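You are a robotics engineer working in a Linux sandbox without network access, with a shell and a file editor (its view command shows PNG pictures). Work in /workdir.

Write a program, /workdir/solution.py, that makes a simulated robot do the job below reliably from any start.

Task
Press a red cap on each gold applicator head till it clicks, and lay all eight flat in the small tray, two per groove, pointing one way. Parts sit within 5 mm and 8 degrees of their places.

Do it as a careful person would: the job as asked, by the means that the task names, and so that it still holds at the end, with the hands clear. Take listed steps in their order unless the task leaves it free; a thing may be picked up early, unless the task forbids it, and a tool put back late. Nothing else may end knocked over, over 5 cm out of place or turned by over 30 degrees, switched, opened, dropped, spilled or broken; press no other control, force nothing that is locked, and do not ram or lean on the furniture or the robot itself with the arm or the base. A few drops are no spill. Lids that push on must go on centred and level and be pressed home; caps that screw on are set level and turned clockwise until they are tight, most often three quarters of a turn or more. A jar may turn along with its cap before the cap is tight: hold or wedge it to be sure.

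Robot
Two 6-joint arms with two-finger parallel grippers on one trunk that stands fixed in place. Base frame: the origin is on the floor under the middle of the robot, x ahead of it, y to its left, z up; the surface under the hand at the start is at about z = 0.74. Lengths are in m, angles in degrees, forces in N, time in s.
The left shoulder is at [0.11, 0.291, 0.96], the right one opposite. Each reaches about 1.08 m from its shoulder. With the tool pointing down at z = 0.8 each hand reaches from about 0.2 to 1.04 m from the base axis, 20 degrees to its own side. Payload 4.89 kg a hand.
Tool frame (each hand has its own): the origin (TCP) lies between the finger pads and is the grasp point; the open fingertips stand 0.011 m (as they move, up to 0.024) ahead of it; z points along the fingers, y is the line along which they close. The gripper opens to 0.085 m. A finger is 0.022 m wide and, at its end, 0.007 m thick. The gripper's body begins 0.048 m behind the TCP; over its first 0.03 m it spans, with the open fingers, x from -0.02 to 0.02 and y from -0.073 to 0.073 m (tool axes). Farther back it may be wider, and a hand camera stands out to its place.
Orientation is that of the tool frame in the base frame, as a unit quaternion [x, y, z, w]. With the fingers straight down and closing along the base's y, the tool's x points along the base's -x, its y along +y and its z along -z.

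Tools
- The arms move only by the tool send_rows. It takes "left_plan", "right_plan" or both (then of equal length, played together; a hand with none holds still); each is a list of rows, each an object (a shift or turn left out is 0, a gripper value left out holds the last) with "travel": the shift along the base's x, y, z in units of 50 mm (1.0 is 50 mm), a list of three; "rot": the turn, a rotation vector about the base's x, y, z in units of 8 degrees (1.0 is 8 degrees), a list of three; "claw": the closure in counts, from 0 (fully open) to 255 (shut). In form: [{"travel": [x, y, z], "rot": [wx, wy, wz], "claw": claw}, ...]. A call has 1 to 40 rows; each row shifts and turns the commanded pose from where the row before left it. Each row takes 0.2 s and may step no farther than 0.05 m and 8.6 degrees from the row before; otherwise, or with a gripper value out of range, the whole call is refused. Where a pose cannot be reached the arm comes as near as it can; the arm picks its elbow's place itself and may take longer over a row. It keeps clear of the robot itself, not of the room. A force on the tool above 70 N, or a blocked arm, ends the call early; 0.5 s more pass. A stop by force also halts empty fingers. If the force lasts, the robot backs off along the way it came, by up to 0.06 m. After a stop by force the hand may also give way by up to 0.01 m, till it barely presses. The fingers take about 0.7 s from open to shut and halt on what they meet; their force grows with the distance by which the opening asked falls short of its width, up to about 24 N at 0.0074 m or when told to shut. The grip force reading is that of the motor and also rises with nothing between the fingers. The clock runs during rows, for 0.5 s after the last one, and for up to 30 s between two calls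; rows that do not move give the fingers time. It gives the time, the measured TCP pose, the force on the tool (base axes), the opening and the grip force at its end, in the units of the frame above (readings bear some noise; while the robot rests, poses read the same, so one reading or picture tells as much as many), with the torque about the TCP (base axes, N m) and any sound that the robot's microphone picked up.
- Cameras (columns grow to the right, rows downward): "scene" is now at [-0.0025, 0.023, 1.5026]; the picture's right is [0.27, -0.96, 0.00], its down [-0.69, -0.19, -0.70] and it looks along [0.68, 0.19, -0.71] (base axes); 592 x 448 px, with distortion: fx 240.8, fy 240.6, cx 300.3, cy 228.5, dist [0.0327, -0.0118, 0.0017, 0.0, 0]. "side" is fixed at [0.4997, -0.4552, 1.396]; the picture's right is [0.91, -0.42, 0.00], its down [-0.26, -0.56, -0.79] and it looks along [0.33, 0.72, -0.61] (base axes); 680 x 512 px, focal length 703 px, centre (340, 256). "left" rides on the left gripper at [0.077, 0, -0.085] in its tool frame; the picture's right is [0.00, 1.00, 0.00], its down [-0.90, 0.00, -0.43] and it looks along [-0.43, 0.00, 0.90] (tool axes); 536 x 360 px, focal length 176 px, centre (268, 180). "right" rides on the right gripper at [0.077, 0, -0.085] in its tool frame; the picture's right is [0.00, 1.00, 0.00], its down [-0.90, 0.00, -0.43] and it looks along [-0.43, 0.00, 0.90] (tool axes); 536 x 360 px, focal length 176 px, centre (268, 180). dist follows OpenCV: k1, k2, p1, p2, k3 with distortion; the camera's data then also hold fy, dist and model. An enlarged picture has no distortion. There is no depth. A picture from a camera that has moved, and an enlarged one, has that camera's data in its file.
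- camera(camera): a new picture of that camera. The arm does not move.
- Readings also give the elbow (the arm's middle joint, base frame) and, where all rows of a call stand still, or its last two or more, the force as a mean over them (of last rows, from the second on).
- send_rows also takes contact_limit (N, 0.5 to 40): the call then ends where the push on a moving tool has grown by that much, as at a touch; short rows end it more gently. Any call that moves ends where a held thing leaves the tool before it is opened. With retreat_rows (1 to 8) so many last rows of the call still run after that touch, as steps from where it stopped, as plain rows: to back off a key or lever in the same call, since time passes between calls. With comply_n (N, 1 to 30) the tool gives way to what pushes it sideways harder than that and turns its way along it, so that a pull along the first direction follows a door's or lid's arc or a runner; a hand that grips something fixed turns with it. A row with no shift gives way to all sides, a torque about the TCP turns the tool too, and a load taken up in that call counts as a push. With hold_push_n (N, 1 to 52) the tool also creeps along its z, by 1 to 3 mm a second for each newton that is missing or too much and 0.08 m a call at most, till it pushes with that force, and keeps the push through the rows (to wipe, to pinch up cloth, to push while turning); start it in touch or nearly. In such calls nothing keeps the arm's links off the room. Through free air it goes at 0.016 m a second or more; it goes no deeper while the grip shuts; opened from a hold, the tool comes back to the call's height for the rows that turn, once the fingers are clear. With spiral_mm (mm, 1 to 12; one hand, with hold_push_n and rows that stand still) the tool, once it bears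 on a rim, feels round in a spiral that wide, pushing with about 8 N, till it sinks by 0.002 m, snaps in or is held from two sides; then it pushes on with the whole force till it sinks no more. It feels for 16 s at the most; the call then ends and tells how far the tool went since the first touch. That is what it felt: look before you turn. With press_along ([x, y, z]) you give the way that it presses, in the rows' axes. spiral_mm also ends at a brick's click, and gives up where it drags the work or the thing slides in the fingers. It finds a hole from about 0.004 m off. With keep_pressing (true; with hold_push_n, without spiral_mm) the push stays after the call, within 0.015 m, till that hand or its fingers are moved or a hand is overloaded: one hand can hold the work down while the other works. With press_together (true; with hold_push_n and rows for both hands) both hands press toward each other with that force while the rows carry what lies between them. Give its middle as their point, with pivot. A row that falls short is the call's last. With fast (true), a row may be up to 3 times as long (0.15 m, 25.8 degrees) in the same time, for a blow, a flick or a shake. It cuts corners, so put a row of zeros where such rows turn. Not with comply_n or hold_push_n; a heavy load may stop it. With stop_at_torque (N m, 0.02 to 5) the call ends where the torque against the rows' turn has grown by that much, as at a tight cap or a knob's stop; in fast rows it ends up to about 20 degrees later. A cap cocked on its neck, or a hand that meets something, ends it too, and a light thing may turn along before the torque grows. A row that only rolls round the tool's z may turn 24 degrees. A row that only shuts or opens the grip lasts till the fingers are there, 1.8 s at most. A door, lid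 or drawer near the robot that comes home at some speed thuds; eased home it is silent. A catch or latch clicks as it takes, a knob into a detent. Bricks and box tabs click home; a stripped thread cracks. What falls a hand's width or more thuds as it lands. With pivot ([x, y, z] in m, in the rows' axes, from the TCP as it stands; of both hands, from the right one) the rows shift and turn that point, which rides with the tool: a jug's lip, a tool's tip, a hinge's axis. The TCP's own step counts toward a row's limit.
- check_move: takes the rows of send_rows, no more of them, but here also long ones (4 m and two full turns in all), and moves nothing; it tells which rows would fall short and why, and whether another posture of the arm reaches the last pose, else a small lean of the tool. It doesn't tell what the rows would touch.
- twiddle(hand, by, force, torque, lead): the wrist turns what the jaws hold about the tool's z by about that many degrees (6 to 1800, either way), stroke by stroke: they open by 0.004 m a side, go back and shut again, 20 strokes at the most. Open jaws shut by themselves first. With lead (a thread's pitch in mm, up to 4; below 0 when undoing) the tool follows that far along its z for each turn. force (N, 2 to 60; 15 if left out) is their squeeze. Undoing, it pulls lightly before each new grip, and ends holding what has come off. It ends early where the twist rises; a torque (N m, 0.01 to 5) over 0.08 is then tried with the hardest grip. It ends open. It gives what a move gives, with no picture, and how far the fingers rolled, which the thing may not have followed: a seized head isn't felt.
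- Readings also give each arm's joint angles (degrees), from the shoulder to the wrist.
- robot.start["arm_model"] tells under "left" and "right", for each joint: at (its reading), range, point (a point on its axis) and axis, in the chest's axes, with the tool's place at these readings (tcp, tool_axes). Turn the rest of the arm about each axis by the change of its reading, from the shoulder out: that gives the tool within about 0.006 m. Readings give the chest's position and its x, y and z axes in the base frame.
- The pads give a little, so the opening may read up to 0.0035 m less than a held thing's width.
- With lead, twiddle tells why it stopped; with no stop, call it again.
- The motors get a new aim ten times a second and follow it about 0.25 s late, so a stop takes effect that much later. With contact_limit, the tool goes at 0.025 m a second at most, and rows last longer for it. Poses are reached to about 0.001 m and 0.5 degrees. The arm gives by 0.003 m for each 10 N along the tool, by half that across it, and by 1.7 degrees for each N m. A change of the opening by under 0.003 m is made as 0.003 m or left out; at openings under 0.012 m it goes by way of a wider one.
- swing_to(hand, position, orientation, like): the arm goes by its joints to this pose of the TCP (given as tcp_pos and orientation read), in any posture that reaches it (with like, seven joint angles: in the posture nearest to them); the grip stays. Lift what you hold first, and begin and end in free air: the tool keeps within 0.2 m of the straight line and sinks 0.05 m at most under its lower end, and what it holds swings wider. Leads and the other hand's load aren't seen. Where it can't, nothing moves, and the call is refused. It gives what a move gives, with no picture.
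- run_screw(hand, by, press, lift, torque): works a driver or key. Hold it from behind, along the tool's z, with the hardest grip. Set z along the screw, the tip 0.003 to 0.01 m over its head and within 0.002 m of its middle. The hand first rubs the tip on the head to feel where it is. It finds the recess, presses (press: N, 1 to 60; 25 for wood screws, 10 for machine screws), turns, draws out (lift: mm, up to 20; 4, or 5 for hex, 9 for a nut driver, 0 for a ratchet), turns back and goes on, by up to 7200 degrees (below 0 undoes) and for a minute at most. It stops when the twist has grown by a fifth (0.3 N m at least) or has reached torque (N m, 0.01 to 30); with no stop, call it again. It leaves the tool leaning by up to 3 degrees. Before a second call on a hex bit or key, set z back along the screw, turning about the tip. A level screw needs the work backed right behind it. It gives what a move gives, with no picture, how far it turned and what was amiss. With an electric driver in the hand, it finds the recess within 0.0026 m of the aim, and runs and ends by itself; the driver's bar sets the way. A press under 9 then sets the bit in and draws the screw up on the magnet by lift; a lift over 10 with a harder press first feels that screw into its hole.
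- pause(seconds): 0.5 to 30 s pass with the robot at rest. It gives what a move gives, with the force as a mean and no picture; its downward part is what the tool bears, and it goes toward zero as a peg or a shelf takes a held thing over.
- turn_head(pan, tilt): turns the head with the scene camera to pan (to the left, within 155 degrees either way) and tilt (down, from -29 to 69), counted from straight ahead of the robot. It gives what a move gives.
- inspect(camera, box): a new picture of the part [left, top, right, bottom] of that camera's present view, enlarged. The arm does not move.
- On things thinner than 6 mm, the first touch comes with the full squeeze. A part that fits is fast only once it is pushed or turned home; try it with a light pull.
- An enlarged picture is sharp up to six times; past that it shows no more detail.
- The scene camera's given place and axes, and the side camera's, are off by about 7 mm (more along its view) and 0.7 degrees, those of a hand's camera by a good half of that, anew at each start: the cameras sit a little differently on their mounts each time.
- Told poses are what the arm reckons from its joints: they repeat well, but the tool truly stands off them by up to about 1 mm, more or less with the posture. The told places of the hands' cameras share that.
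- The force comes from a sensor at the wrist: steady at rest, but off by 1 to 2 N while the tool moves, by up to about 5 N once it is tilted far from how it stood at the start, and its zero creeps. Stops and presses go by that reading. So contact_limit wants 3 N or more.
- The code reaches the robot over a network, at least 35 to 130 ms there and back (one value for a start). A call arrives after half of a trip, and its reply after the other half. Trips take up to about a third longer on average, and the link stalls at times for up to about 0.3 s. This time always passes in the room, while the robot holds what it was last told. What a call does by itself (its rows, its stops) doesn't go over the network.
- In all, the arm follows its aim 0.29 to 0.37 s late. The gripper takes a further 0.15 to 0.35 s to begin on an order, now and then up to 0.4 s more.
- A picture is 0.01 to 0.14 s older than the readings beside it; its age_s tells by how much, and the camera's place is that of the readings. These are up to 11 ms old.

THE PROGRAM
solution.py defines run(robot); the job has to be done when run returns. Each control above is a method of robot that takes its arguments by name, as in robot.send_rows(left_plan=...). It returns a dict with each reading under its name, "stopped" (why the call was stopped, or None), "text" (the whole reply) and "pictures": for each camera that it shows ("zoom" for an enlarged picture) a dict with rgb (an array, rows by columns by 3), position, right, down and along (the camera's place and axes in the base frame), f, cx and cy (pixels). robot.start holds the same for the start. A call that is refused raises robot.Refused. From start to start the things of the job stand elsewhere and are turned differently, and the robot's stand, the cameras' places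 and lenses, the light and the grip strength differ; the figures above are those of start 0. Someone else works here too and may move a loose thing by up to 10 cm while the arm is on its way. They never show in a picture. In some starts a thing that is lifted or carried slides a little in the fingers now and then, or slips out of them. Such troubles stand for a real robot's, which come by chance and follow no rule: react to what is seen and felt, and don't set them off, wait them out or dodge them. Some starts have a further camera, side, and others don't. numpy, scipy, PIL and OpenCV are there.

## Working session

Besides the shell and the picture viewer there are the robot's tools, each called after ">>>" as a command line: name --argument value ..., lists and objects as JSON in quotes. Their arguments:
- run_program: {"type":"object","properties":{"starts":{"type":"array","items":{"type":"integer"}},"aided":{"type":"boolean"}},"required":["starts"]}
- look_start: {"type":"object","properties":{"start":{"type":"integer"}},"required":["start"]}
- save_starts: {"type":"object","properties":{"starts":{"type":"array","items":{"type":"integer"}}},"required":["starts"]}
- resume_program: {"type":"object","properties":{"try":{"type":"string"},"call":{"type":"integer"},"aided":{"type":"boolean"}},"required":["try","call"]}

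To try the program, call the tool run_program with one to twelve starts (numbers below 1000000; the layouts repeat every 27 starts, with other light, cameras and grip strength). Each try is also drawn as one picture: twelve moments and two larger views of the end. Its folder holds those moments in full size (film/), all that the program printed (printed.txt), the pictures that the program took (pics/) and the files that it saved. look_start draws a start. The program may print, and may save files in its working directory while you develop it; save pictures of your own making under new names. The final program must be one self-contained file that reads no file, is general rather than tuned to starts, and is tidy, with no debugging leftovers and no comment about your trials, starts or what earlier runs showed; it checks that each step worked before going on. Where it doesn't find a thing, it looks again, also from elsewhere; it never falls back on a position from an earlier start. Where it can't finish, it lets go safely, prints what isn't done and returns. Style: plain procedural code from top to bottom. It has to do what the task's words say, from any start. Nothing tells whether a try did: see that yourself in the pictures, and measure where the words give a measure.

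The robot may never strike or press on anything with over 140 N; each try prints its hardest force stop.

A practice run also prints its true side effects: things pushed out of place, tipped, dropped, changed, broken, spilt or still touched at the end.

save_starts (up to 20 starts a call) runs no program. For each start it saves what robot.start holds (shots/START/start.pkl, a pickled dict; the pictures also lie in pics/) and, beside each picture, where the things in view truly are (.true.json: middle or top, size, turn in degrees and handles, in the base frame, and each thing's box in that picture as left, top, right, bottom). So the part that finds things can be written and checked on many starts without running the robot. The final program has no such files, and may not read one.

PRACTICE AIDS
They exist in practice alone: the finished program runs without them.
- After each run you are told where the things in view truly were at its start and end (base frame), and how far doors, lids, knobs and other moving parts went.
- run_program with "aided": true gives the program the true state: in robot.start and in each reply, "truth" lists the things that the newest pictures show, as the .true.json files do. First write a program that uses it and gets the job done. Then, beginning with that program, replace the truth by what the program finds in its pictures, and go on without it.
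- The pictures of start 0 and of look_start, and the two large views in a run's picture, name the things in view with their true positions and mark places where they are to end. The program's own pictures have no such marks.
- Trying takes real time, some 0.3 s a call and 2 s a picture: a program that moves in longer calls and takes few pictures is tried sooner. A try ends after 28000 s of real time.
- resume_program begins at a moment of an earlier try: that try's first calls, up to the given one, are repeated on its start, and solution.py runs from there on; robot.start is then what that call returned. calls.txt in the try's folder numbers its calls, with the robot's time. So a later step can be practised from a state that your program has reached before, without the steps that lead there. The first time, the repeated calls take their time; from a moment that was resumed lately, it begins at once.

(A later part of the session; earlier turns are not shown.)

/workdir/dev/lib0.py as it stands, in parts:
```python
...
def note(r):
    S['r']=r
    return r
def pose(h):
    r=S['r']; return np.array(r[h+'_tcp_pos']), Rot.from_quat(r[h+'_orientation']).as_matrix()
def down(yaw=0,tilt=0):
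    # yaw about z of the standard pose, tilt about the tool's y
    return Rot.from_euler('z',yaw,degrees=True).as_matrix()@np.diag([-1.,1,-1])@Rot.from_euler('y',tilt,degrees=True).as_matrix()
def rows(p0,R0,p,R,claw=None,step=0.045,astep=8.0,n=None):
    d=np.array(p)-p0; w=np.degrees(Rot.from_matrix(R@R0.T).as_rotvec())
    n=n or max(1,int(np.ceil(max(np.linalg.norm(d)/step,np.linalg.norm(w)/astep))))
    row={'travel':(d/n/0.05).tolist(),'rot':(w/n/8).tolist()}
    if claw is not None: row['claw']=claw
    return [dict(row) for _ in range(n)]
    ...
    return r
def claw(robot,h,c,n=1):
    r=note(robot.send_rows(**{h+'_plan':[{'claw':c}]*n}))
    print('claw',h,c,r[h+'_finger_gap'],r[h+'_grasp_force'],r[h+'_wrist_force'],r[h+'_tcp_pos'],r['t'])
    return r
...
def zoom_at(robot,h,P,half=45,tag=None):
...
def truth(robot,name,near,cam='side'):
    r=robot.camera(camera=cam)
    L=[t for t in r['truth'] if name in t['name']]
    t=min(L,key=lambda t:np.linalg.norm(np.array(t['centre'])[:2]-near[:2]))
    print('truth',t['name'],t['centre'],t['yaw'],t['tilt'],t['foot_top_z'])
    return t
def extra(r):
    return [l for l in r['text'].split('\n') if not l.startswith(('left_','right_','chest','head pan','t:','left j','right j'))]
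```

>>> run_program --starts '[0]' --aided true

```text
start 0: the program ran to its end; ended at 67 s after 54 calls; force stops 0; side effects: none; picture: runs/004_start0/film.png
truly, at the start (base frame, m): small grooved tray middle [0.672, 0.23, 0.747], turned -89.0 degrees; gold applicator head middle [0.768, 0.378, 0.747], turned 66.0 degrees; gold applicator head middle [0.592, 0.114, 0.747], turned 163.0 degrees; gold applicator head middle [0.599, 0.386, 0.747], turned 157.0 degrees; gold applicator head middle [0.877, 0.15, 0.747], turned 109.0 degrees; gold applicator head middle [0.718, 0.045, 0.747], turned -5.0 degrees; gold applicator head middle [0.78, 0.118, 0.747], turned 180.0 degrees; gold applicator head middle [0.659, 0.082, 0.747], turned -168.0 degrees; gold applicator head middle [0.836, 0.36, 0.747], turned 169.0 degrees; red cap middle [0.752, 0.26, 0.752], turned 1.0 degrees; red cap middle [0.753, 0.205, 0.752], turned 1.0 degrees; red cap middle [0.698, 0.259, 0.752], turned 1.0 degrees; red cap middle [0.699, 0.201, 0.752], turned 1.0 degrees; red cap middle [0.644, 0.258, 0.752], turned 1.0 degrees; red cap middle [0.645, 0.202, 0.752], turned 1.0 degrees; red cap middle [0.59, 0.255, 0.752], turned 1.0 degrees
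truly, at the end (base frame, m): small grooved tray middle [0.676, 0.23, 0.747], turned -89.0 degrees; gold applicator head middle [0.768, 0.378, 0.747], turned 66.0 degrees; gold applicator head middle [0.592, 0.114, 0.747], turned 163.0 degrees; gold applicator head middle [0.599, 0.386, 0.747], turned 157.0 degrees; gold applicator head middle [0.877, 0.15, 0.747], turned 109.0 degrees; gold applicator head middle [0.718, 0.045, 0.747], turned -5.0 degrees; gold applicator head middle [0.78, 0.118, 0.747], turned 180.0 degrees; gold applicator head middle [0.659, 0.082, 0.747], turned -168.0 degrees; gold applicator head middle [0.836, 0.36, 0.747], turned 169.0 degrees; red cap middle [0.756, 0.26, 0.752], turned 1.0 degrees; red cap middle [0.757, 0.205, 0.752], turned 1.0 degrees; red cap middle [0.702, 0.259, 0.752], turned 1.0 degrees; red cap middle [0.703, 0.201, 0.752], turned 1.0 degrees; red cap middle [0.648, 0.258, 0.752], turned 1.0 degrees; red cap middle [0.649, 0.202, 0.752], turned 1.0 degrees; red cap middle [0.594, 0.255, 0.752], turned 1.0 degrees
ged by as much as was asked; the commanded pose now lies on the row's line, as far along as the tool got"]
go left [0.68 0.46 0.78] err [ 0.1 -0.1 -0.8] 0.16 None [] t 47.9 F [-0.2, -0.2, -0.4] gap 0.0185 0.0 real 0.8
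claw left 255 0.0 19.0 [0.0, -0.1, -0.6] [0.6802, 0.46, 0.7792] 49.5
go left [0.68  0.46  0.768] err [-0.5 -0.4  0.8] 0.16 None [] t 50.5 F [0.2, -0.2, 0.2] gap 0.0 19.5 real 0.5
go left [0.68  0.46  0.745] err [ 0.  -0.1 18.5] 0.16 stopped in row 8 (left hand): the force on the tool changed by as much as was asked; the commanded pose now lies on the row's line, as far along as the tool got [] t 52.7 F [-0.2, -0.4, 0.9] gap 0.0 19.3 real 1.0
TOUCH 255 0.0 [0.68, 0.4599, 0.7635] [-0.2, -0.4, 0.9] ["stopped in row 8 (left hand): the force on the tool changed by as much as was asked; the commanded pose now lies on the row's line, as far along as the tool got"]
go left [0.68 0.46 0.78] err [-0.5 -0.3 -0.7] 0.46 None [] t 53.6 F [-0.2, -0.1, -0.2] gap 0.0 19.4 real 0.9
claw left 140 0.0387 0.1 [0.0, -0.1, -0.4] [0.6795, 0.4598, 0.7796] 55.2
go left [0.68 0.46 0.82] err [0.3 0.3 0.2] 0.16 None [] t 56.2 F [0.1, -0.1, -0.3] gap 0.0387 0.1 real 0.6
go left [0.644 0.258 0.814] err [ 0.6 -0.2  0.4] 0.43 None [] t 59.4 F [-0.1, 0.4, 0.0] gap 0.0387 0.0 real 1.5
go left [0.644 0.258 0.782] err [-0.2  0.1  0.7] 0.58 None [] t 60.3 F [-0.3, -0.5, 0.4] gap 0.0387 0.1 real 1.0
go left [0.644 0.258 0.759] err [-0.4 -0.3 17.1] 0.58 stopped in row 9 (left hand): the force on the tool changed by as much as was asked; the commanded pose now lies on the row's line, as far along as the tool got [] t 62.6 F [-0.1, 0.3, 0.9] gap 0.0387 0.0 real 1.7
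["stopped in row 9 (left hand): the force on the tool changed by as much as was asked; the commanded pose now lies on the row's line, as far along as the tool got"]
go left [0.6436 0.2577 0.7776] err [ 0.   0.2 -0.2] 0.39 None [] t 63.6 F [0.4, -0.1, 0.0] gap 0.0387 0.1 real 0.9
zoom a0 [208, 170, 328, 250] (360, 536, 3) 786.8 268.0 46.0 real 0.5
claw left 255 0.0227 23.7 [-2.7, -0.2, 10.3] [0.6437, 0.2577, 0.7813] 65.2
zoom a1 [208, 167, 328, 247] (360, 536, 3) 786.8 268.0 59.4 real 0.8
go left [0.6436 0.2577 0.8061] err [  0.1   0.1 -11. ] 0.32 stopped in row 4 (left hand): the held thing left the tool; the commanded pose is now the measured one [] t 66.5 F [0.6, -0.1, -0.3] gap 0.0 19.6 real 1.3
zoom a2 [208, 180, 328, 261] (360, 536, 3) 782.9 268.0 0.0 real 0.5
truth red cap [0.648, 0.258, 0.752] 1.0 90 [0.743, 0.762]
```

```bash
cd /workdir; grep -E "TOUCH|claw" runs/004_start0/printed.txt | cut -c1-100; cat > dev/mont.py <<'E'
import sys,pickle
from PIL import Image
d=sys.argv[1]; names=sys.argv[2:]
n=len(names); c=min(3,n); r=(n+c-1)//c
W=Image.new('RGB',(536*c,360*r))
for i,k in enumerate(names):
    im=Image.open(f'{d}/pics/{k}') if k.endswith('png') else Image.fromarray(pickle.load(open(f'{d}/{k}.pkl','rb'))[0]['rgb'])
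    W.paste(im.resize((536,360)),((i%c)*536,(i//c)*360))
W.save('/workdir/a.png')
E
ls runs/004_start0/pics | grep png | tr '\n' ' '; python3 dev/mont.py runs/004_start0 a0 a1 a2 $(ls runs/004_start0/pics | grep left.png | sed -n '2p;6p;9p')
```

```text
claw left 0 0.0853 0.0 [0.0, -0.2, 0.2] [0.6794, 0.4597, 0.7997] 5.7
TOUCH 0 0.0853 [0.6808, 0.46, 0.7506] [0.0, -0.1, 0.9] ["stopped in row 20 (left hand): the force on
claw left 60 0.0653 0.0 [0.1, -0.1, -0.4] [0.6795, 0.4603, 0.7796] 13.9
TOUCH 60 0.0653 [0.6799, 0.4602, 0.7572] [0.0, -0.2, 1.1] ["stopped in row 14 (left hand): the force
claw left 100 0.0525 0.2 [-0.2, 0.3, 0.0] [0.6799, 0.4605, 0.7799] 20.7
TOUCH 100 0.0525 [0.6808, 0.459, 0.7603] [-0.1, 0.0, 1.1] ["stopped in row 11 (left hand): the force
claw left 130 0.0413 0.0 [-0.2, -0.3, -0.1] [0.6793, 0.4606, 0.7799] 27.1
TOUCH 130 0.0413 [0.68, 0.4597, 0.762] [-0.5, 0.2, 1.0] ["stopped in row 9 (left hand): the force on
claw left 150 0.0352 0.0 [-0.3, 0.1, -0.4] [0.6798, 0.4597, 0.7797] 32.7
TOUCH 150 0.0352 [0.6801, 0.4601, 0.7626] [0.1, -0.3, 0.7] ["stopped in row 8 (left hand): the force
claw left 165 0.0305 0.0 [-0.4, -0.1, -0.1] [0.6797, 0.4601, 0.7798] 38.4
TOUCH 165 0.0305 [0.6806, 0.4601, 0.7634] [-0.3, -0.4, 0.7] ["stopped in row 8 (left hand): the forc
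claw left 200 0.0185 0.0 [0.0, -0.3, 0.0] [0.6801, 0.46, 0.7798] 44.1
TOUCH 200 0.0185 [0.6796, 0.4598, 0.764] [0.2, 0.0, 0.8] ["stopped in row 6 (left hand): the force o
claw left 255 0.0 19.0 [0.0, -0.1, -0.6] [0.6802, 0.46, 0.7792] 49.5
TOUCH 255 0.0 [0.68, 0.4599, 0.7635] [-0.2, -0.4, 0.9] ["stopped in row 8 (left hand): the force on 
claw left 140 0.0387 0.1 [0.0, -0.1, -0.4] [0.6795, 0.4598, 0.7796] 55.2
claw left 255 0.0227 23.7 [-2.7, -0.2, 10.3] [0.6437, 0.2577, 0.7813] 65.2
000_left.png 000_right.png 000_scene.png 000_side.png 009_left.png 015_left.png 021_left.png 027_left.png 033_left.png 039_left.png 045_left.png 051_left.png 059_zoom.png 062_zoom.png 064_zoom.png 065_left.png 
```

View /workdir/a.png

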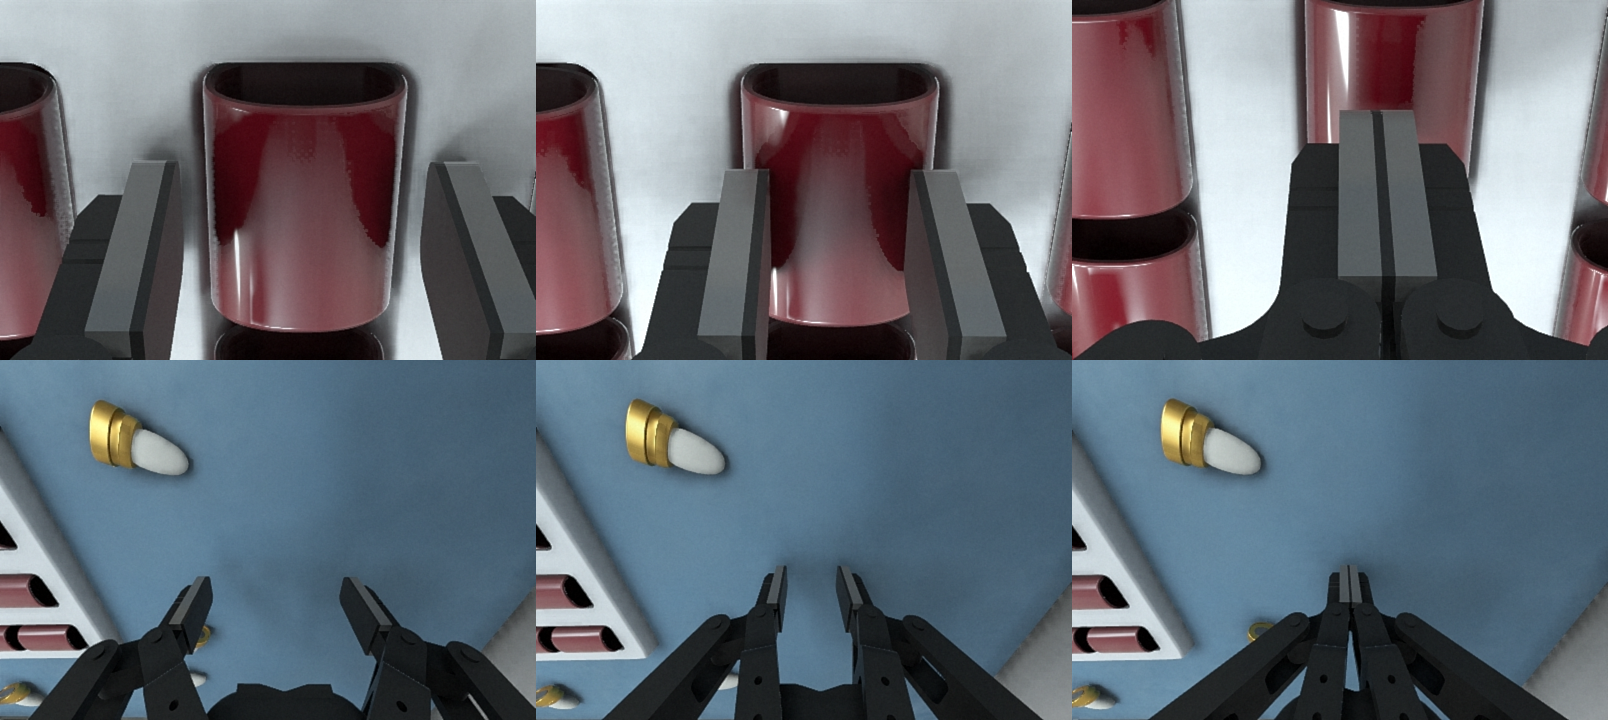

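```bash
cd /workdir; python3 - <<'E'
s=open('dev/lib0.py').read()
a=s.index('def go('); b=s.index('def claw(')
s=s[:a]+'''CMD={}
def tip(g): return (-33+np.sqrt(57.15**2-(g*500-5.5)**2))/1000
def cnt(g): return float(np.clip((0.0853-g)/0.000333,0,255))
def go(robot,h,p,R=None,claw=None,step=0.045,astep=8.0,**k):
    p0,R0=CMD.get(h) or pose(h)
    if R is None: R=R0
    p=np.array(p,float)
    pl=rows(p0,R0,p,R,claw,step,astep)
    for i in range(0,len(pl),40):
        t=time.time()
        r=note(robot.send_rows(**{h+'_plan':pl[i:i+40]},**k))
        if r['stopped']: break
    p1,R1=pose(h)
    CMD[h]=(p1,R1) if r['stopped'] else (p,R)
    print('go',h,np.round(p,4),'err',np.round((p1-p)*1000,1),np.round(np.degrees(Rot.from_matrix(R1@R.T).as_rotvec()),2),'t',r['t'],'F',r[h+'_wrist_force'],'gap',r[h+'_finger_gap'],r[h+'_grasp_force'],extra(r))
    return r
'''+s[b:]
s=s.replace("r[h+'_tcp_pos'],r['t'])","r[h+'_tcp_pos'],r['t'],extra(r))")
open('dev/lib0.py','w').write(s)
E
cat dev/lib0.py > solution.py; cat >> solution.py <<'E'
def run(robot):
    note(robot.start)
    L='left'
    r=go(robot,'right',[0.45,-0.35,1.05])
    W=np.array([0.68,0.44,0.74])
    C=np.array([0.644,0.258,0.754])
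    go(robot,L,C+[0,0,0.06],down(1),claw=cnt(0.047))
    z=0.7555+tip(0.042)
    go(robot,L,[C[0],C[1],z],step=0.01)
    zoom_at(robot,L,C,60,'a0')
    claw(robot,L,cnt(0.038))
    zoom_at(robot,L,C,60,'a1')
    go(robot,L,[C[0],C[1],z+0.04],step=0.01)
    zoom_at(robot,L,C+[0,0,0.04],60,'a2')
    truth(robot,'cap',C,L)
    go(robot,L,[W[0],W[1],z+0.04],down(0))
    go(robot,L,[W[0],W[1],z-0.0025],step=0.01)
    claw(robot,L,cnt(0.055))
    go(robot,L,[W[0],W[1],z+0.04])
    c=truth(robot,'cap',W,L)
    H=np.array([0.599,0.386,0.747]); yaw=157
    a=np.array([np.cos(np.radians(yaw-90)),np.sin(np.radians(yaw-90)),0])
    base=H-a*0.0217; base[2]=0.7502
    R=down(yaw-90,-9)
    print('tool z',R[:,2],'a',a)
    a3=a*np.cos(np.radians(9))+np.array([0,0,-np.sin(np.radians(9))])
    if R[:,2]@a>0: R=down(yaw-90,9)
    print('tool z',R[:,2])
    # tool x = -a3; pad covers the collar
    p=base+a3*(-0.002)-R[:,2]*(tip(0.031)-0.004)
    go(robot,L,p+[0,0,0.04],R,claw=cnt(0.045))
    go(robot,L,p,R,step=0.01)
    zoom_at(robot,L,H,60,'b0')
    claw(robot,L,cnt(0.026))
    zoom_at(robot,L,H,60,'b1')
    go(robot,L,p+[0,0,0.04],R,step=0.01)
    zoom_at(robot,L,H+[0,0,0.04],60,'b2')
    truth(robot,'head',H,L)
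    cy=np.radians(c['yaw']-90); ca=np.array([np.cos(cy),np.sin(cy),0]); cc=np.array(c['centre']); cc[2]=0.7493
    mouth=cc-ca*0.021
    R=down(c['yaw']-90,0)
    def at(depth): # depth of the head's base behind the mouth
        return mouth-ca*(depth+0.002)+np.array([0,0,tip(0.031)-0.004])
    go(robot,L,at(0.05)+[0,0,0.04],R)
    go(robot,L,at(0.05),R,step=0.01)
    zoom_at(robot,L,mouth,60,'c0')
    truth(robot,'head',mouth-ca*0.03,L)
    for k,d in enumerate([0.025,0.016,0.012,0.009]):
        go(robot,L,at(d),R,step=0.003)
        zoom_at(robot,L,mouth,60,'c%d'%(k+1))
        truth(robot,'head',mouth,L); c2=truth(robot,'cap',mouth,L)
    claw(robot,L,cnt(0.045))
    go(robot,L,at(0.009)+[0,0,0.03],R)
    h=truth(robot,'head',mouth,L); c2=truth(robot,'cap',mouth,L)
    m=(np.array(c2['centre'])+ca*0.021+np.array(h['centre'])-ca*0.022)/2
    R=down(0)
    go(robot,L,[m[0],m[1],0.80],R,claw=cnt(0.068))
    go(robot,L,[m[0],m[1],0.742+tip(0.05)],R,step=0.01)
    zoom_at(robot,L,m,60,'d0')
    for g in [0.056,0.052,0.048,0.044,0.0]:
        claw(robot,L,cnt(g),2)
        zoom_at(robot,L,m,60,'d%d'%(g*1000))
    claw(robot,L,cnt(0.065))
    go(robot,L,[m[0],m[1],0.80],R)
    h=truth(robot,'head',mouth,L); c2=truth(robot,'cap',mouth,L)
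E
```

```text
(no output)
```

>>> run_program --starts '[0]' --aided true

```text
start 0: the program ran to its end; ended at 64 s after 63 calls; force stops 0; side effects: none; picture: runs/005_start0/film.png
truly, at the start (base frame, m): small grooved tray middle [0.672, 0.23, 0.747], turned -89.0 degrees; gold applicator head middle [0.768, 0.378, 0.747], turned 66.0 degrees; gold applicator head middle [0.592, 0.114, 0.747], turned 163.0 degrees; gold applicator head middle [0.599, 0.386, 0.747], turned 157.0 degrees; gold applicator head middle [0.877, 0.15, 0.747], turned 109.0 degrees; gold applicator head middle [0.718, 0.045, 0.747], turned -5.0 degrees; gold applicator head middle [0.78, 0.118, 0.747], turned 180.0 degrees; gold applicator head middle [0.659, 0.082, 0.747], turned -168.0 degrees; gold applicator head middle [0.836, 0.36, 0.747], turned 169.0 degrees; red cap middle [0.752, 0.26, 0.752], turned 1.0 degrees; red cap middle [0.753, 0.205, 0.752], turned 1.0 degrees; red cap middle [0.698, 0.259, 0.752], turned 1.0 degrees; red cap middle [0.699, 0.201, 0.752], turned 1.0 degrees; red cap middle [0.644, 0.258, 0.752], turned 1.0 degrees; red cap middle [0.645, 0.202, 0.752], turned 1.0 degrees; red cap middle [0.59, 0.255, 0.752], turned 1.0 degrees
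truly, at the end (base frame, m): small grooved tray middle [0.672, 0.23, 0.747], turned -89.0 degrees; gold applicator head middle [0.768, 0.378, 0.747], turned 66.0 degrees; gold applicator head middle [0.592, 0.114, 0.747], turned 163.0 degrees; gold applicator head middle [0.681, 0.445, 0.749], turned 0.0 degrees; gold applicator head middle [0.877, 0.15, 0.747], turned 109.0 degrees; gold applicator head middle [0.718, 0.045, 0.747], turned -5.0 degrees; gold applicator head middle [0.78, 0.118, 0.747], turned 180.0 degrees; gold applicator head middle [0.659, 0.082, 0.747], turned -168.0 degrees; gold applicator head middle [0.836, 0.36, 0.747], turned 169.0 degrees; red cap middle [0.752, 0.259, 0.752], turned 1.0 degrees; red cap middle [0.753, 0.205, 0.752], turned 1.0 degrees; red cap middle [0.698, 0.258, 0.752], turned 1.0 degrees; red cap middle [0.699, 0.201, 0.752], turned 1.0 degrees; red cap middle [0.681, 0.438, 0.749], turned 0.0 degrees; red cap middle [0.645, 0.202, 0.752], turned 1.0 degrees; red cap middle [0.59, 0.255, 0.752], turned 1.0 degrees
h gold applicator head [0.681, 0.456, 0.751] 0.0 90 [0.741, 0.76]
truth red cap [0.68, 0.439, 0.749] -1.0 90 [0.74, 0.759]
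go left [0.68   0.475  0.7686] err [0.8 0.4 0.8] [ 0.   -0.16 -0.16] t 35.6 F [0.3, 0.1, -0.1] gap 0.0307 14.9 []
zoom c3 [206, 188, 326, 269] (360, 536, 3) 782.9 276.9 -35.6 real 0.7
truth gold applicator head [0.681, 0.452, 0.751] 0.0 90 [0.741, 0.76]
truth red cap [0.681, 0.437, 0.749] 0.0 91 [0.74, 0.759]
go left [0.68   0.472  0.7686] err [ 0.9 -0.2  0.9] [ 0.   -0.16 -0.16] t 37.0 F [0.1, 0.0, -0.1] gap 0.0307 13.6 []
zoom c4 [206, 184, 326, 265] (360, 536, 3) 782.9 276.9 -17.8 real 0.5
truth gold applicator head [0.681, 0.448, 0.751] 0.0 90 [0.741, 0.761]
truth red cap [0.681, 0.433, 0.749] 0.0 91 [0.74, 0.759]
claw left 121.02102102102103 0.0445 0.1 [-0.2, 0.0, -0.2] [0.6809, 0.4717, 0.7694] 38.5 []
go left [0.68   0.472  0.7986] err [ 0.7 -0.4  0.7] [ 0.   -0.16 -0.16] t 39.5 F [-0.4, 0.1, -0.2] gap 0.0445 0.0 []
truth gold applicator head [0.681, 0.449, 0.748] -1.0 94 [0.737, 0.759]
truth red cap [0.681, 0.433, 0.749] 0.0 90 [0.74, 0.758]
go left [0.681  0.4415 0.8   ] err [0.9 0.1 0.2] [ 0.23 -0.11 -0.23] t 42.8 F [0.2, 0.1, -0.1] gap 0.0685 0.2 []
go left [0.681  0.4415 0.7627] err [1.5 0.2 0.5] [ 0.11 -0.11 -0.23] t 44.3 F [-0.3, 0.0, 0.2] gap 0.0685 0.2 []
zoom d0 [207, 176, 327, 256] (360, 536, 3) 786.8 272.5 19.2 real 0.4
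claw left 87.98798798798798 0.0565 0.0 [-0.3, 0.0, 0.4] [0.6825, 0.4417, 0.7632] 46.0 []
zoom d56 [207, 176, 327, 256] (360, 536, 3) 786.8 272.5 19.2 real 0.4
claw left 100.0 0.0525 0.1 [-0.2, 0.0, 0.3] [0.6825, 0.4417, 0.7632] 47.4 []
zoom d52 [207, 176, 327, 256] (360, 536, 3) 786.8 272.5 19.2 real 0.5
claw left 112.01201201201201 0.0515 7.0 [-0.3, -0.1, 0.8] [0.6825, 0.4417, 0.7632] 49.0 []
zoom d48 [207, 176, 327, 256] (360, 536, 3) 786.8 272.5 19.2 real 0.8
claw left 124.02402402402403 0.0515 15.6 [-0.2, 0.2, 0.4] [0.6825, 0.4417, 0.7633] 55.0 []
zoom d44 [207, 175, 327, 256] (360, 536, 3) 782.9 272.4 22.2 real 0.8
claw left 255.0 0.0505 24.2 [-0.3, -0.1, 0.2] [0.6825, 0.4417, 0.7635] 61.1 ['heard: snap']
zoom d0 [207, 175, 327, 256] (360, 536, 3) 782.9 272.4 22.2 real 0.8
claw left 60.96096096096095 0.0648 0.2 [-0.3, 0.0, 0.2] [0.6825, 0.4417, 0.7635] 62.5 []
go left [0.681  0.4415 0.8   ] err [0.9 0.  0.2] [ 0.11 -0.23 -0.23] t 63.5 F [0.2, -0.1, -0.4] gap 0.0648 0.0 []
truth gold applicator head [0.681, 0.445, 0.749] 0.0 90 [0.74, 0.758]
truth red cap [0.681, 0.438, 0.749] 0.0 90 [0.74, 0.758]
```

```bash
cd /workdir; grep -v zoom runs/005_start0/printed.txt | cut -c1-260; python3 dev/mont.py runs/005_start0 a0 a2 b0 b2 c0 c1 c2 c3 c4 d56 d48 d0
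```

```text
go right [ 0.45 -0.35  1.05] err [-0.4  1.   0.2] [ 0.23 -0.11  0.  ] t 2.4 F [-0.3, 0.1, -0.2] gap 0.0853 0.0 []
go left [0.644 0.258 0.814] err [-0.5  0.  -0.3] [0.23 0.12 0.15] t 4.7 F [-0.7, -0.1, 0.1] gap 0.0465 0.0 []
go left [0.644  0.258  0.7775] err [ 0.1  0.2 -0.2] [0.23 0.   0.15] t 6.3 F [-0.4, 0.1, 0.6] gap 0.0465 0.0 []
claw left 142.04204204204203 0.0425 13.9 [-0.5, -0.1, 0.8] [0.6441, 0.2582, 0.7773] 7.7 []
go left [0.644  0.258  0.8175] err [ 0.   0.1 -0.5] [0.23 0.   0.15] t 9.5 F [-0.2, -0.3, 0.0] gap 0.0425 14.0 []
truth red cap [0.644, 0.258, 0.792] 1.0 90 [0.783, 0.801]
go left [0.68   0.44   0.8175] err [-0.4  0.5 -0.1] [ 0.23  0.11 -0.11] t 11.4 F [-0.5, -0.7, 0.1] gap 0.0425 14.3 []
go left [0.68  0.44  0.775] err [ 0.   0.4 -0.3] [ 0.34  0.11 -0.11] t 13.2 F [-0.6, -0.1, 0.7] gap 0.0425 14.3 []
claw left 90.990990990991 0.0553 0.1 [0.1, -0.2, 0.6] [0.6799, 0.4404, 0.7745] 14.5 []
go left [0.68   0.44   0.8175] err [-0.2  0.5 -0.3] [ 0.    0.   -0.11] t 15.5 F [-0.5, -0.1, -0.5] gap 0.0553 0.1 []
truth red cap [0.68, 0.44, 0.749] 0.0 90 [0.74, 0.758]
tool z [ 0.06112382  0.14399868 -0.98768834] a [0.39073113 0.92050485 0.        ]
tool z [-0.06112382 -0.14399868 -0.98768834]
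go left [0.5909 0.367  0.8095] err [-0.5  0.3 -0.3] [-0.01  0.08 -0.01] t 18.1 F [-0.1, -0.6, 0.4] gap 0.0452 0.0 []
go left [0.5909 0.367  0.7695] err [-0.   0.2 -0.3] [ 0.08  0.13 -0.17] t 19.9 F [-0.2, -0.4, 0.6] gap 0.0452 0.0 []
claw left 178.07807807807808 0.0312 14.4 [-0.1, -0.4, 0.5] [0.5909, 0.3673, 0.7691] 21.3 []
go left [0.5909 0.367  0.8095] err [-0.1  0.2 -0.6] [ 0.08  0.13 -0.17] t 23.1 F [-0.9, -0.2, -0.7] gap 0.0312 13.7 []
truth gold applicator head [0.599, 0.386, 0.787] 157.0 99 [0.774, 0.8]
go left [0.68   0.513  0.8086] err [1.  0.4 0.7] [ 0.   -0.16 -0.16] t 28.0 F [-0.5, -0.5, 0.0] gap 0.0312 14.4 []
go left [0.68   0.513  0.7686] err [0.9 0.4 0.4] [ 0.   -0.16 -0.16] t 29.8 F [-0.3, 0.2, 0.6] gap 0.0312 13.9 []
truth gold applicator head [0.681, 0.49, 0.75] 0.0 90 [0.741, 0.76]
go left [0.68   0.488  0.7686] err [0.9 0.2 0.2] [ 0.   -0.16 -0.16] t 32.5 F [-0.7, 0.7, 0.0] gap 0.0312 14.6 []
truth gold applicator head [0.681, 0.465, 0.75] 0.0 90 [0.741, 0.76]
truth red cap [0.68, 0.44, 0.749] -1.0 90 [0.74, 0.758]
go left [0.68   0.479  0.7686] err [0.9 0.1 0.7] [ 0.   -0.16 -0.16] t 34.2 F [-1.1, 0.1, -0.4] gap 0.0312 13.1 []
truth gold applicator head [0.681, 0.456, 0.751] 0.0 90 [0.741, 0.76]
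truth red cap [0.68, 0.439, 0.749] -1.0 90 [0.74, 0.759]
go left [0.68   0.475  0.7686] err [0.8 0.4 0.8] [ 0.   -0.16 -0.16] t 35.6 F [0.3, 0.1, -0.1] gap 0.0307 14.9 []
truth gold applicator head [0.681, 0.452, 0.751] 0.0 90 [0.741, 0.76]
truth red cap [0.681, 0.437, 0.749] 0.0 91 [0.74, 0.759]
go left [0.68   0.472  0.7686] err [ 0.9 -0.2  0.9] [ 0.   -0.16 -0.16] t 37.0 F [0.1, 0.0, -0.1] gap 0.0307 13.6 []
truth gold applicator head [0.681, 0.448, 0.751] 0.0 90 [0.741, 0.761]
truth red cap [0.681, 0.433, 0.749] 0.0 91 [0.74, 0.759]
claw left 121.02102102102103 0.0445 0.1 [-0.2, 0.0, -0.2] [0.6809, 0.4717, 0.7694] 38.5 []
go left [0.68   0.472  0.7986] err [ 0.7 -0.4  0.7] [ 0.   -0.16 -0.16] t 39.5 F [-0.4, 0.1, -0.2] gap 0.0445 0.0 []
truth gold applicator head [0.681, 0.449, 0.748] -1.0 94 [0.737, 0.759]
truth red cap [0.681, 0.433, 0.749] 0.0 90 [0.74, 0.758]
go left [0.681  0.4415 0.8   ] err [0.9 0.1 0.2] [ 0.23 -0.11 -0.23] t 42.8 F [0.2, 0.1, -0.1] gap 0.0685 0.2 []
go left [0.681  0.4415 0.7627] err [1.5 0.2 0.5] [ 0.11 -0.11 -0.23] t 44.3 F [-0.3, 0.0, 0.2] gap 0.0685 0.2 []
claw left 87.98798798798798 0.0565 0.0 [-0.3, 0.0, 0.4] [0.6825, 0.4417, 0.7632] 46.0 []
claw left 100.0 0.0525 0.1 [-0.2, 0.0, 0.3] [0.6825, 0.4417, 0.7632] 47.4 []
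claw left 112.01201201201201 0.0515 7.0 [-0.3, -0.1, 0.8] [0.6825, 0.4417, 0.7632] 49.0 []
claw left 124.02402402402403 0.0515 15.6 [-0.2, 0.2, 0.4] [0.6825, 0.4417, 0.7633] 55.0 []
claw left 255.0 0.0505 24.2 [-0.3, -0.1, 0.2] [0.6825, 0.4417, 0.7635] 61.1 ['heard: snap']
claw left 60.96096096096095 0.0648 0.2 [-0.3, 0.0, 0.2] [0.6825, 0.4417, 0.7635] 62.5 []
go left [0.681  0.4415 0.8   ] err [0.9 0.  0.2] [ 0.11 -0.23 -0.23] t 63.5 F [0.2, -0.1, -0.4] gap 0.0648 0.0 []
truth gold applicator head [0.681, 0.445, 0.749] 0.0 90 [0.74, 0.758]
truth red cap [0.681, 0.438, 0.749] 0.0 90 [0.74, 0.758]
```

View /workdir/a.png

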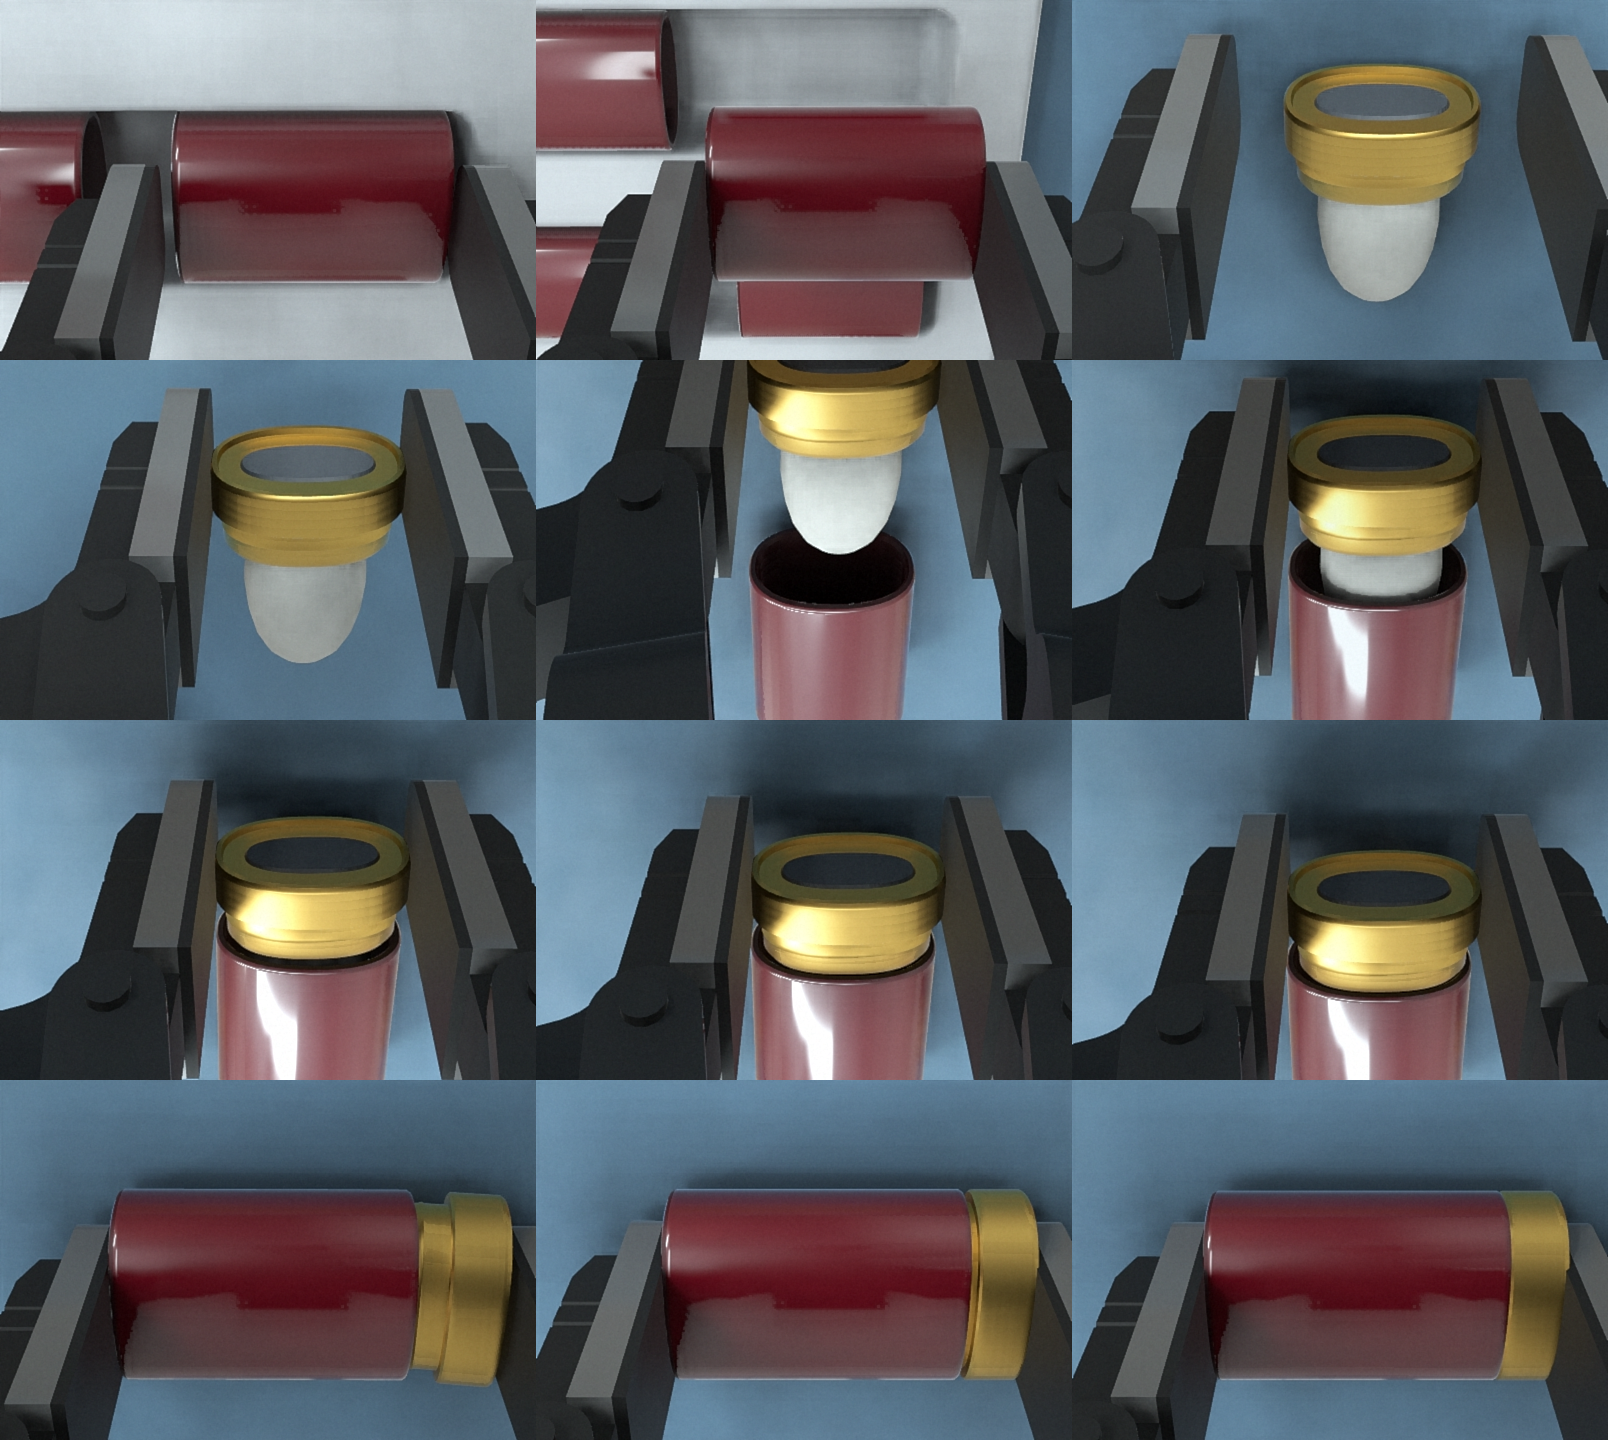

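```bash
cd /workdir; cat dev/lib0.py > solution.py; cat >> solution.py <<'E'
def run(robot):
    note(robot.start)
    L='left'
    tr=robot.start['truth']
    T=[t for t in tr if 'tray' in t['name']][0]
    caps=[t for t in tr if 'cap' in t['name']]
    heads=[t for t in tr if 'head' in t['name']]
    r=go(robot,'right',[0.45,-0.35,1.05])
    ty=T['yaw']+90
    Tc=np.array(T['centre'])
    best=None
    for dx in np.arange(-0.1,0.05,0.01):
        for dy in np.arange(0.16,0.3,0.01):
            W=Tc+[dx,dy,0]
            d=min(np.linalg.norm(W-h['centre']) for h in heads)
            if best is None or d>best[0]: best=(d,W)
    W=best[1]
    cap=min(caps,key=lambda c:c['centre'][0]-c['centre'][1])
    C=np.array(cap['centre'])
    go(robot,L,C+[0,0,0.06],down(ty),claw=cnt(0.047))
    z=0.7555+tip(0.042)
    go(robot,L,[C[0],C[1],z],step=0.01)
    claw(robot,L,cnt(0.038))
    go(robot,L,[C[0],C[1],z+0.04],step=0.01)
    go(robot,L,[W[0],W[1],z+0.04],down(0))
    go(robot,L,[W[0],W[1],z-0.0025],step=0.01)
    claw(robot,L,cnt(0.055))
    go(robot,L,[W[0],W[1],z+0.04])
    c=truth(robot,'cap',W,L)
    hd=min(heads,key=lambda h:np.linalg.norm(np.array(h['centre'])-[0.4,0.4,0.75]))
    H=np.array(hd['centre']); yaw=hd['yaw']
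    a=np.array([np.cos(np.radians(yaw-90)),np.sin(np.radians(yaw-90)),0])
    base=H-a*0.0217; base[2]=0.7502
    a3=a*np.cos(np.radians(9))+np.array([0,0,-np.sin(np.radians(9))])
    flip=abs((yaw-90+180)%360-180)>90
    R=down(yaw+90,-9) if flip else down(yaw-90,9)
    p=base+a3*(-0.002)-R[:,2]*(tip(0.031)-0.004)
    go(robot,L,p+[0,0,0.04],R,claw=cnt(0.045))
    go(robot,L,p,R,step=0.01)
    claw(robot,L,cnt(0.026))
    go(robot,L,p+[0,0,0.04],R,step=0.01)
    cy=np.radians(c['yaw']-90); ca=np.array([np.cos(cy),np.sin(cy),0]); cc=np.array(c['centre']); cc[2]=0.749
    mouth=cc-ca*0.021
    R=down(c['yaw']+(90 if flip else -90),0)
    def at(depth): # depth of the head's base behind the mouth
        return mouth-ca*(depth+0.002)+np.array([0,0,tip(0.031)-0.004])
    go(robot,L,at(0.05)+[0,0,0.04],R)
    go(robot,L,at(0.05),R,step=0.01)
    go(robot,L,at(0.009),R,step=0.003)
    claw(robot,L,cnt(0.045))
    go(robot,L,at(0.009)+[0,0,0.03],R)
    h=truth(robot,'head',mouth,L); c2=truth(robot,'cap',mouth,L)
    m=(np.array(c2['centre'])+ca*0.021+np.array(h['centre'])-ca*0.022)/2
    R=down(0)
    go(robot,L,[m[0],m[1],0.80],R,claw=cnt(0.068))
    go(robot,L,[m[0],m[1],0.742+tip(0.05)],R,step=0.01)
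    out=[]
    for g in [0.048,0.047,0.046,0.045,0.0445,0.044,0.0435,0.043,0.042,0.0]:
        r=claw(robot,L,cnt(g),1)
        out.append((g*1000,r['left_finger_gap']*1000,r['left_grasp_force'],'SNAP' if 'snap' in r['text'] else ''))
        claw(robot,L,cnt(0.056),1)
    claw(robot,L,cnt(0.065))
    go(robot,L,[m[0],m[1],0.80],R)
    print('RES',' | '.join('%.1f %.1f %.1f %s'%o for o in out))
E
```

```text
(no output)
```

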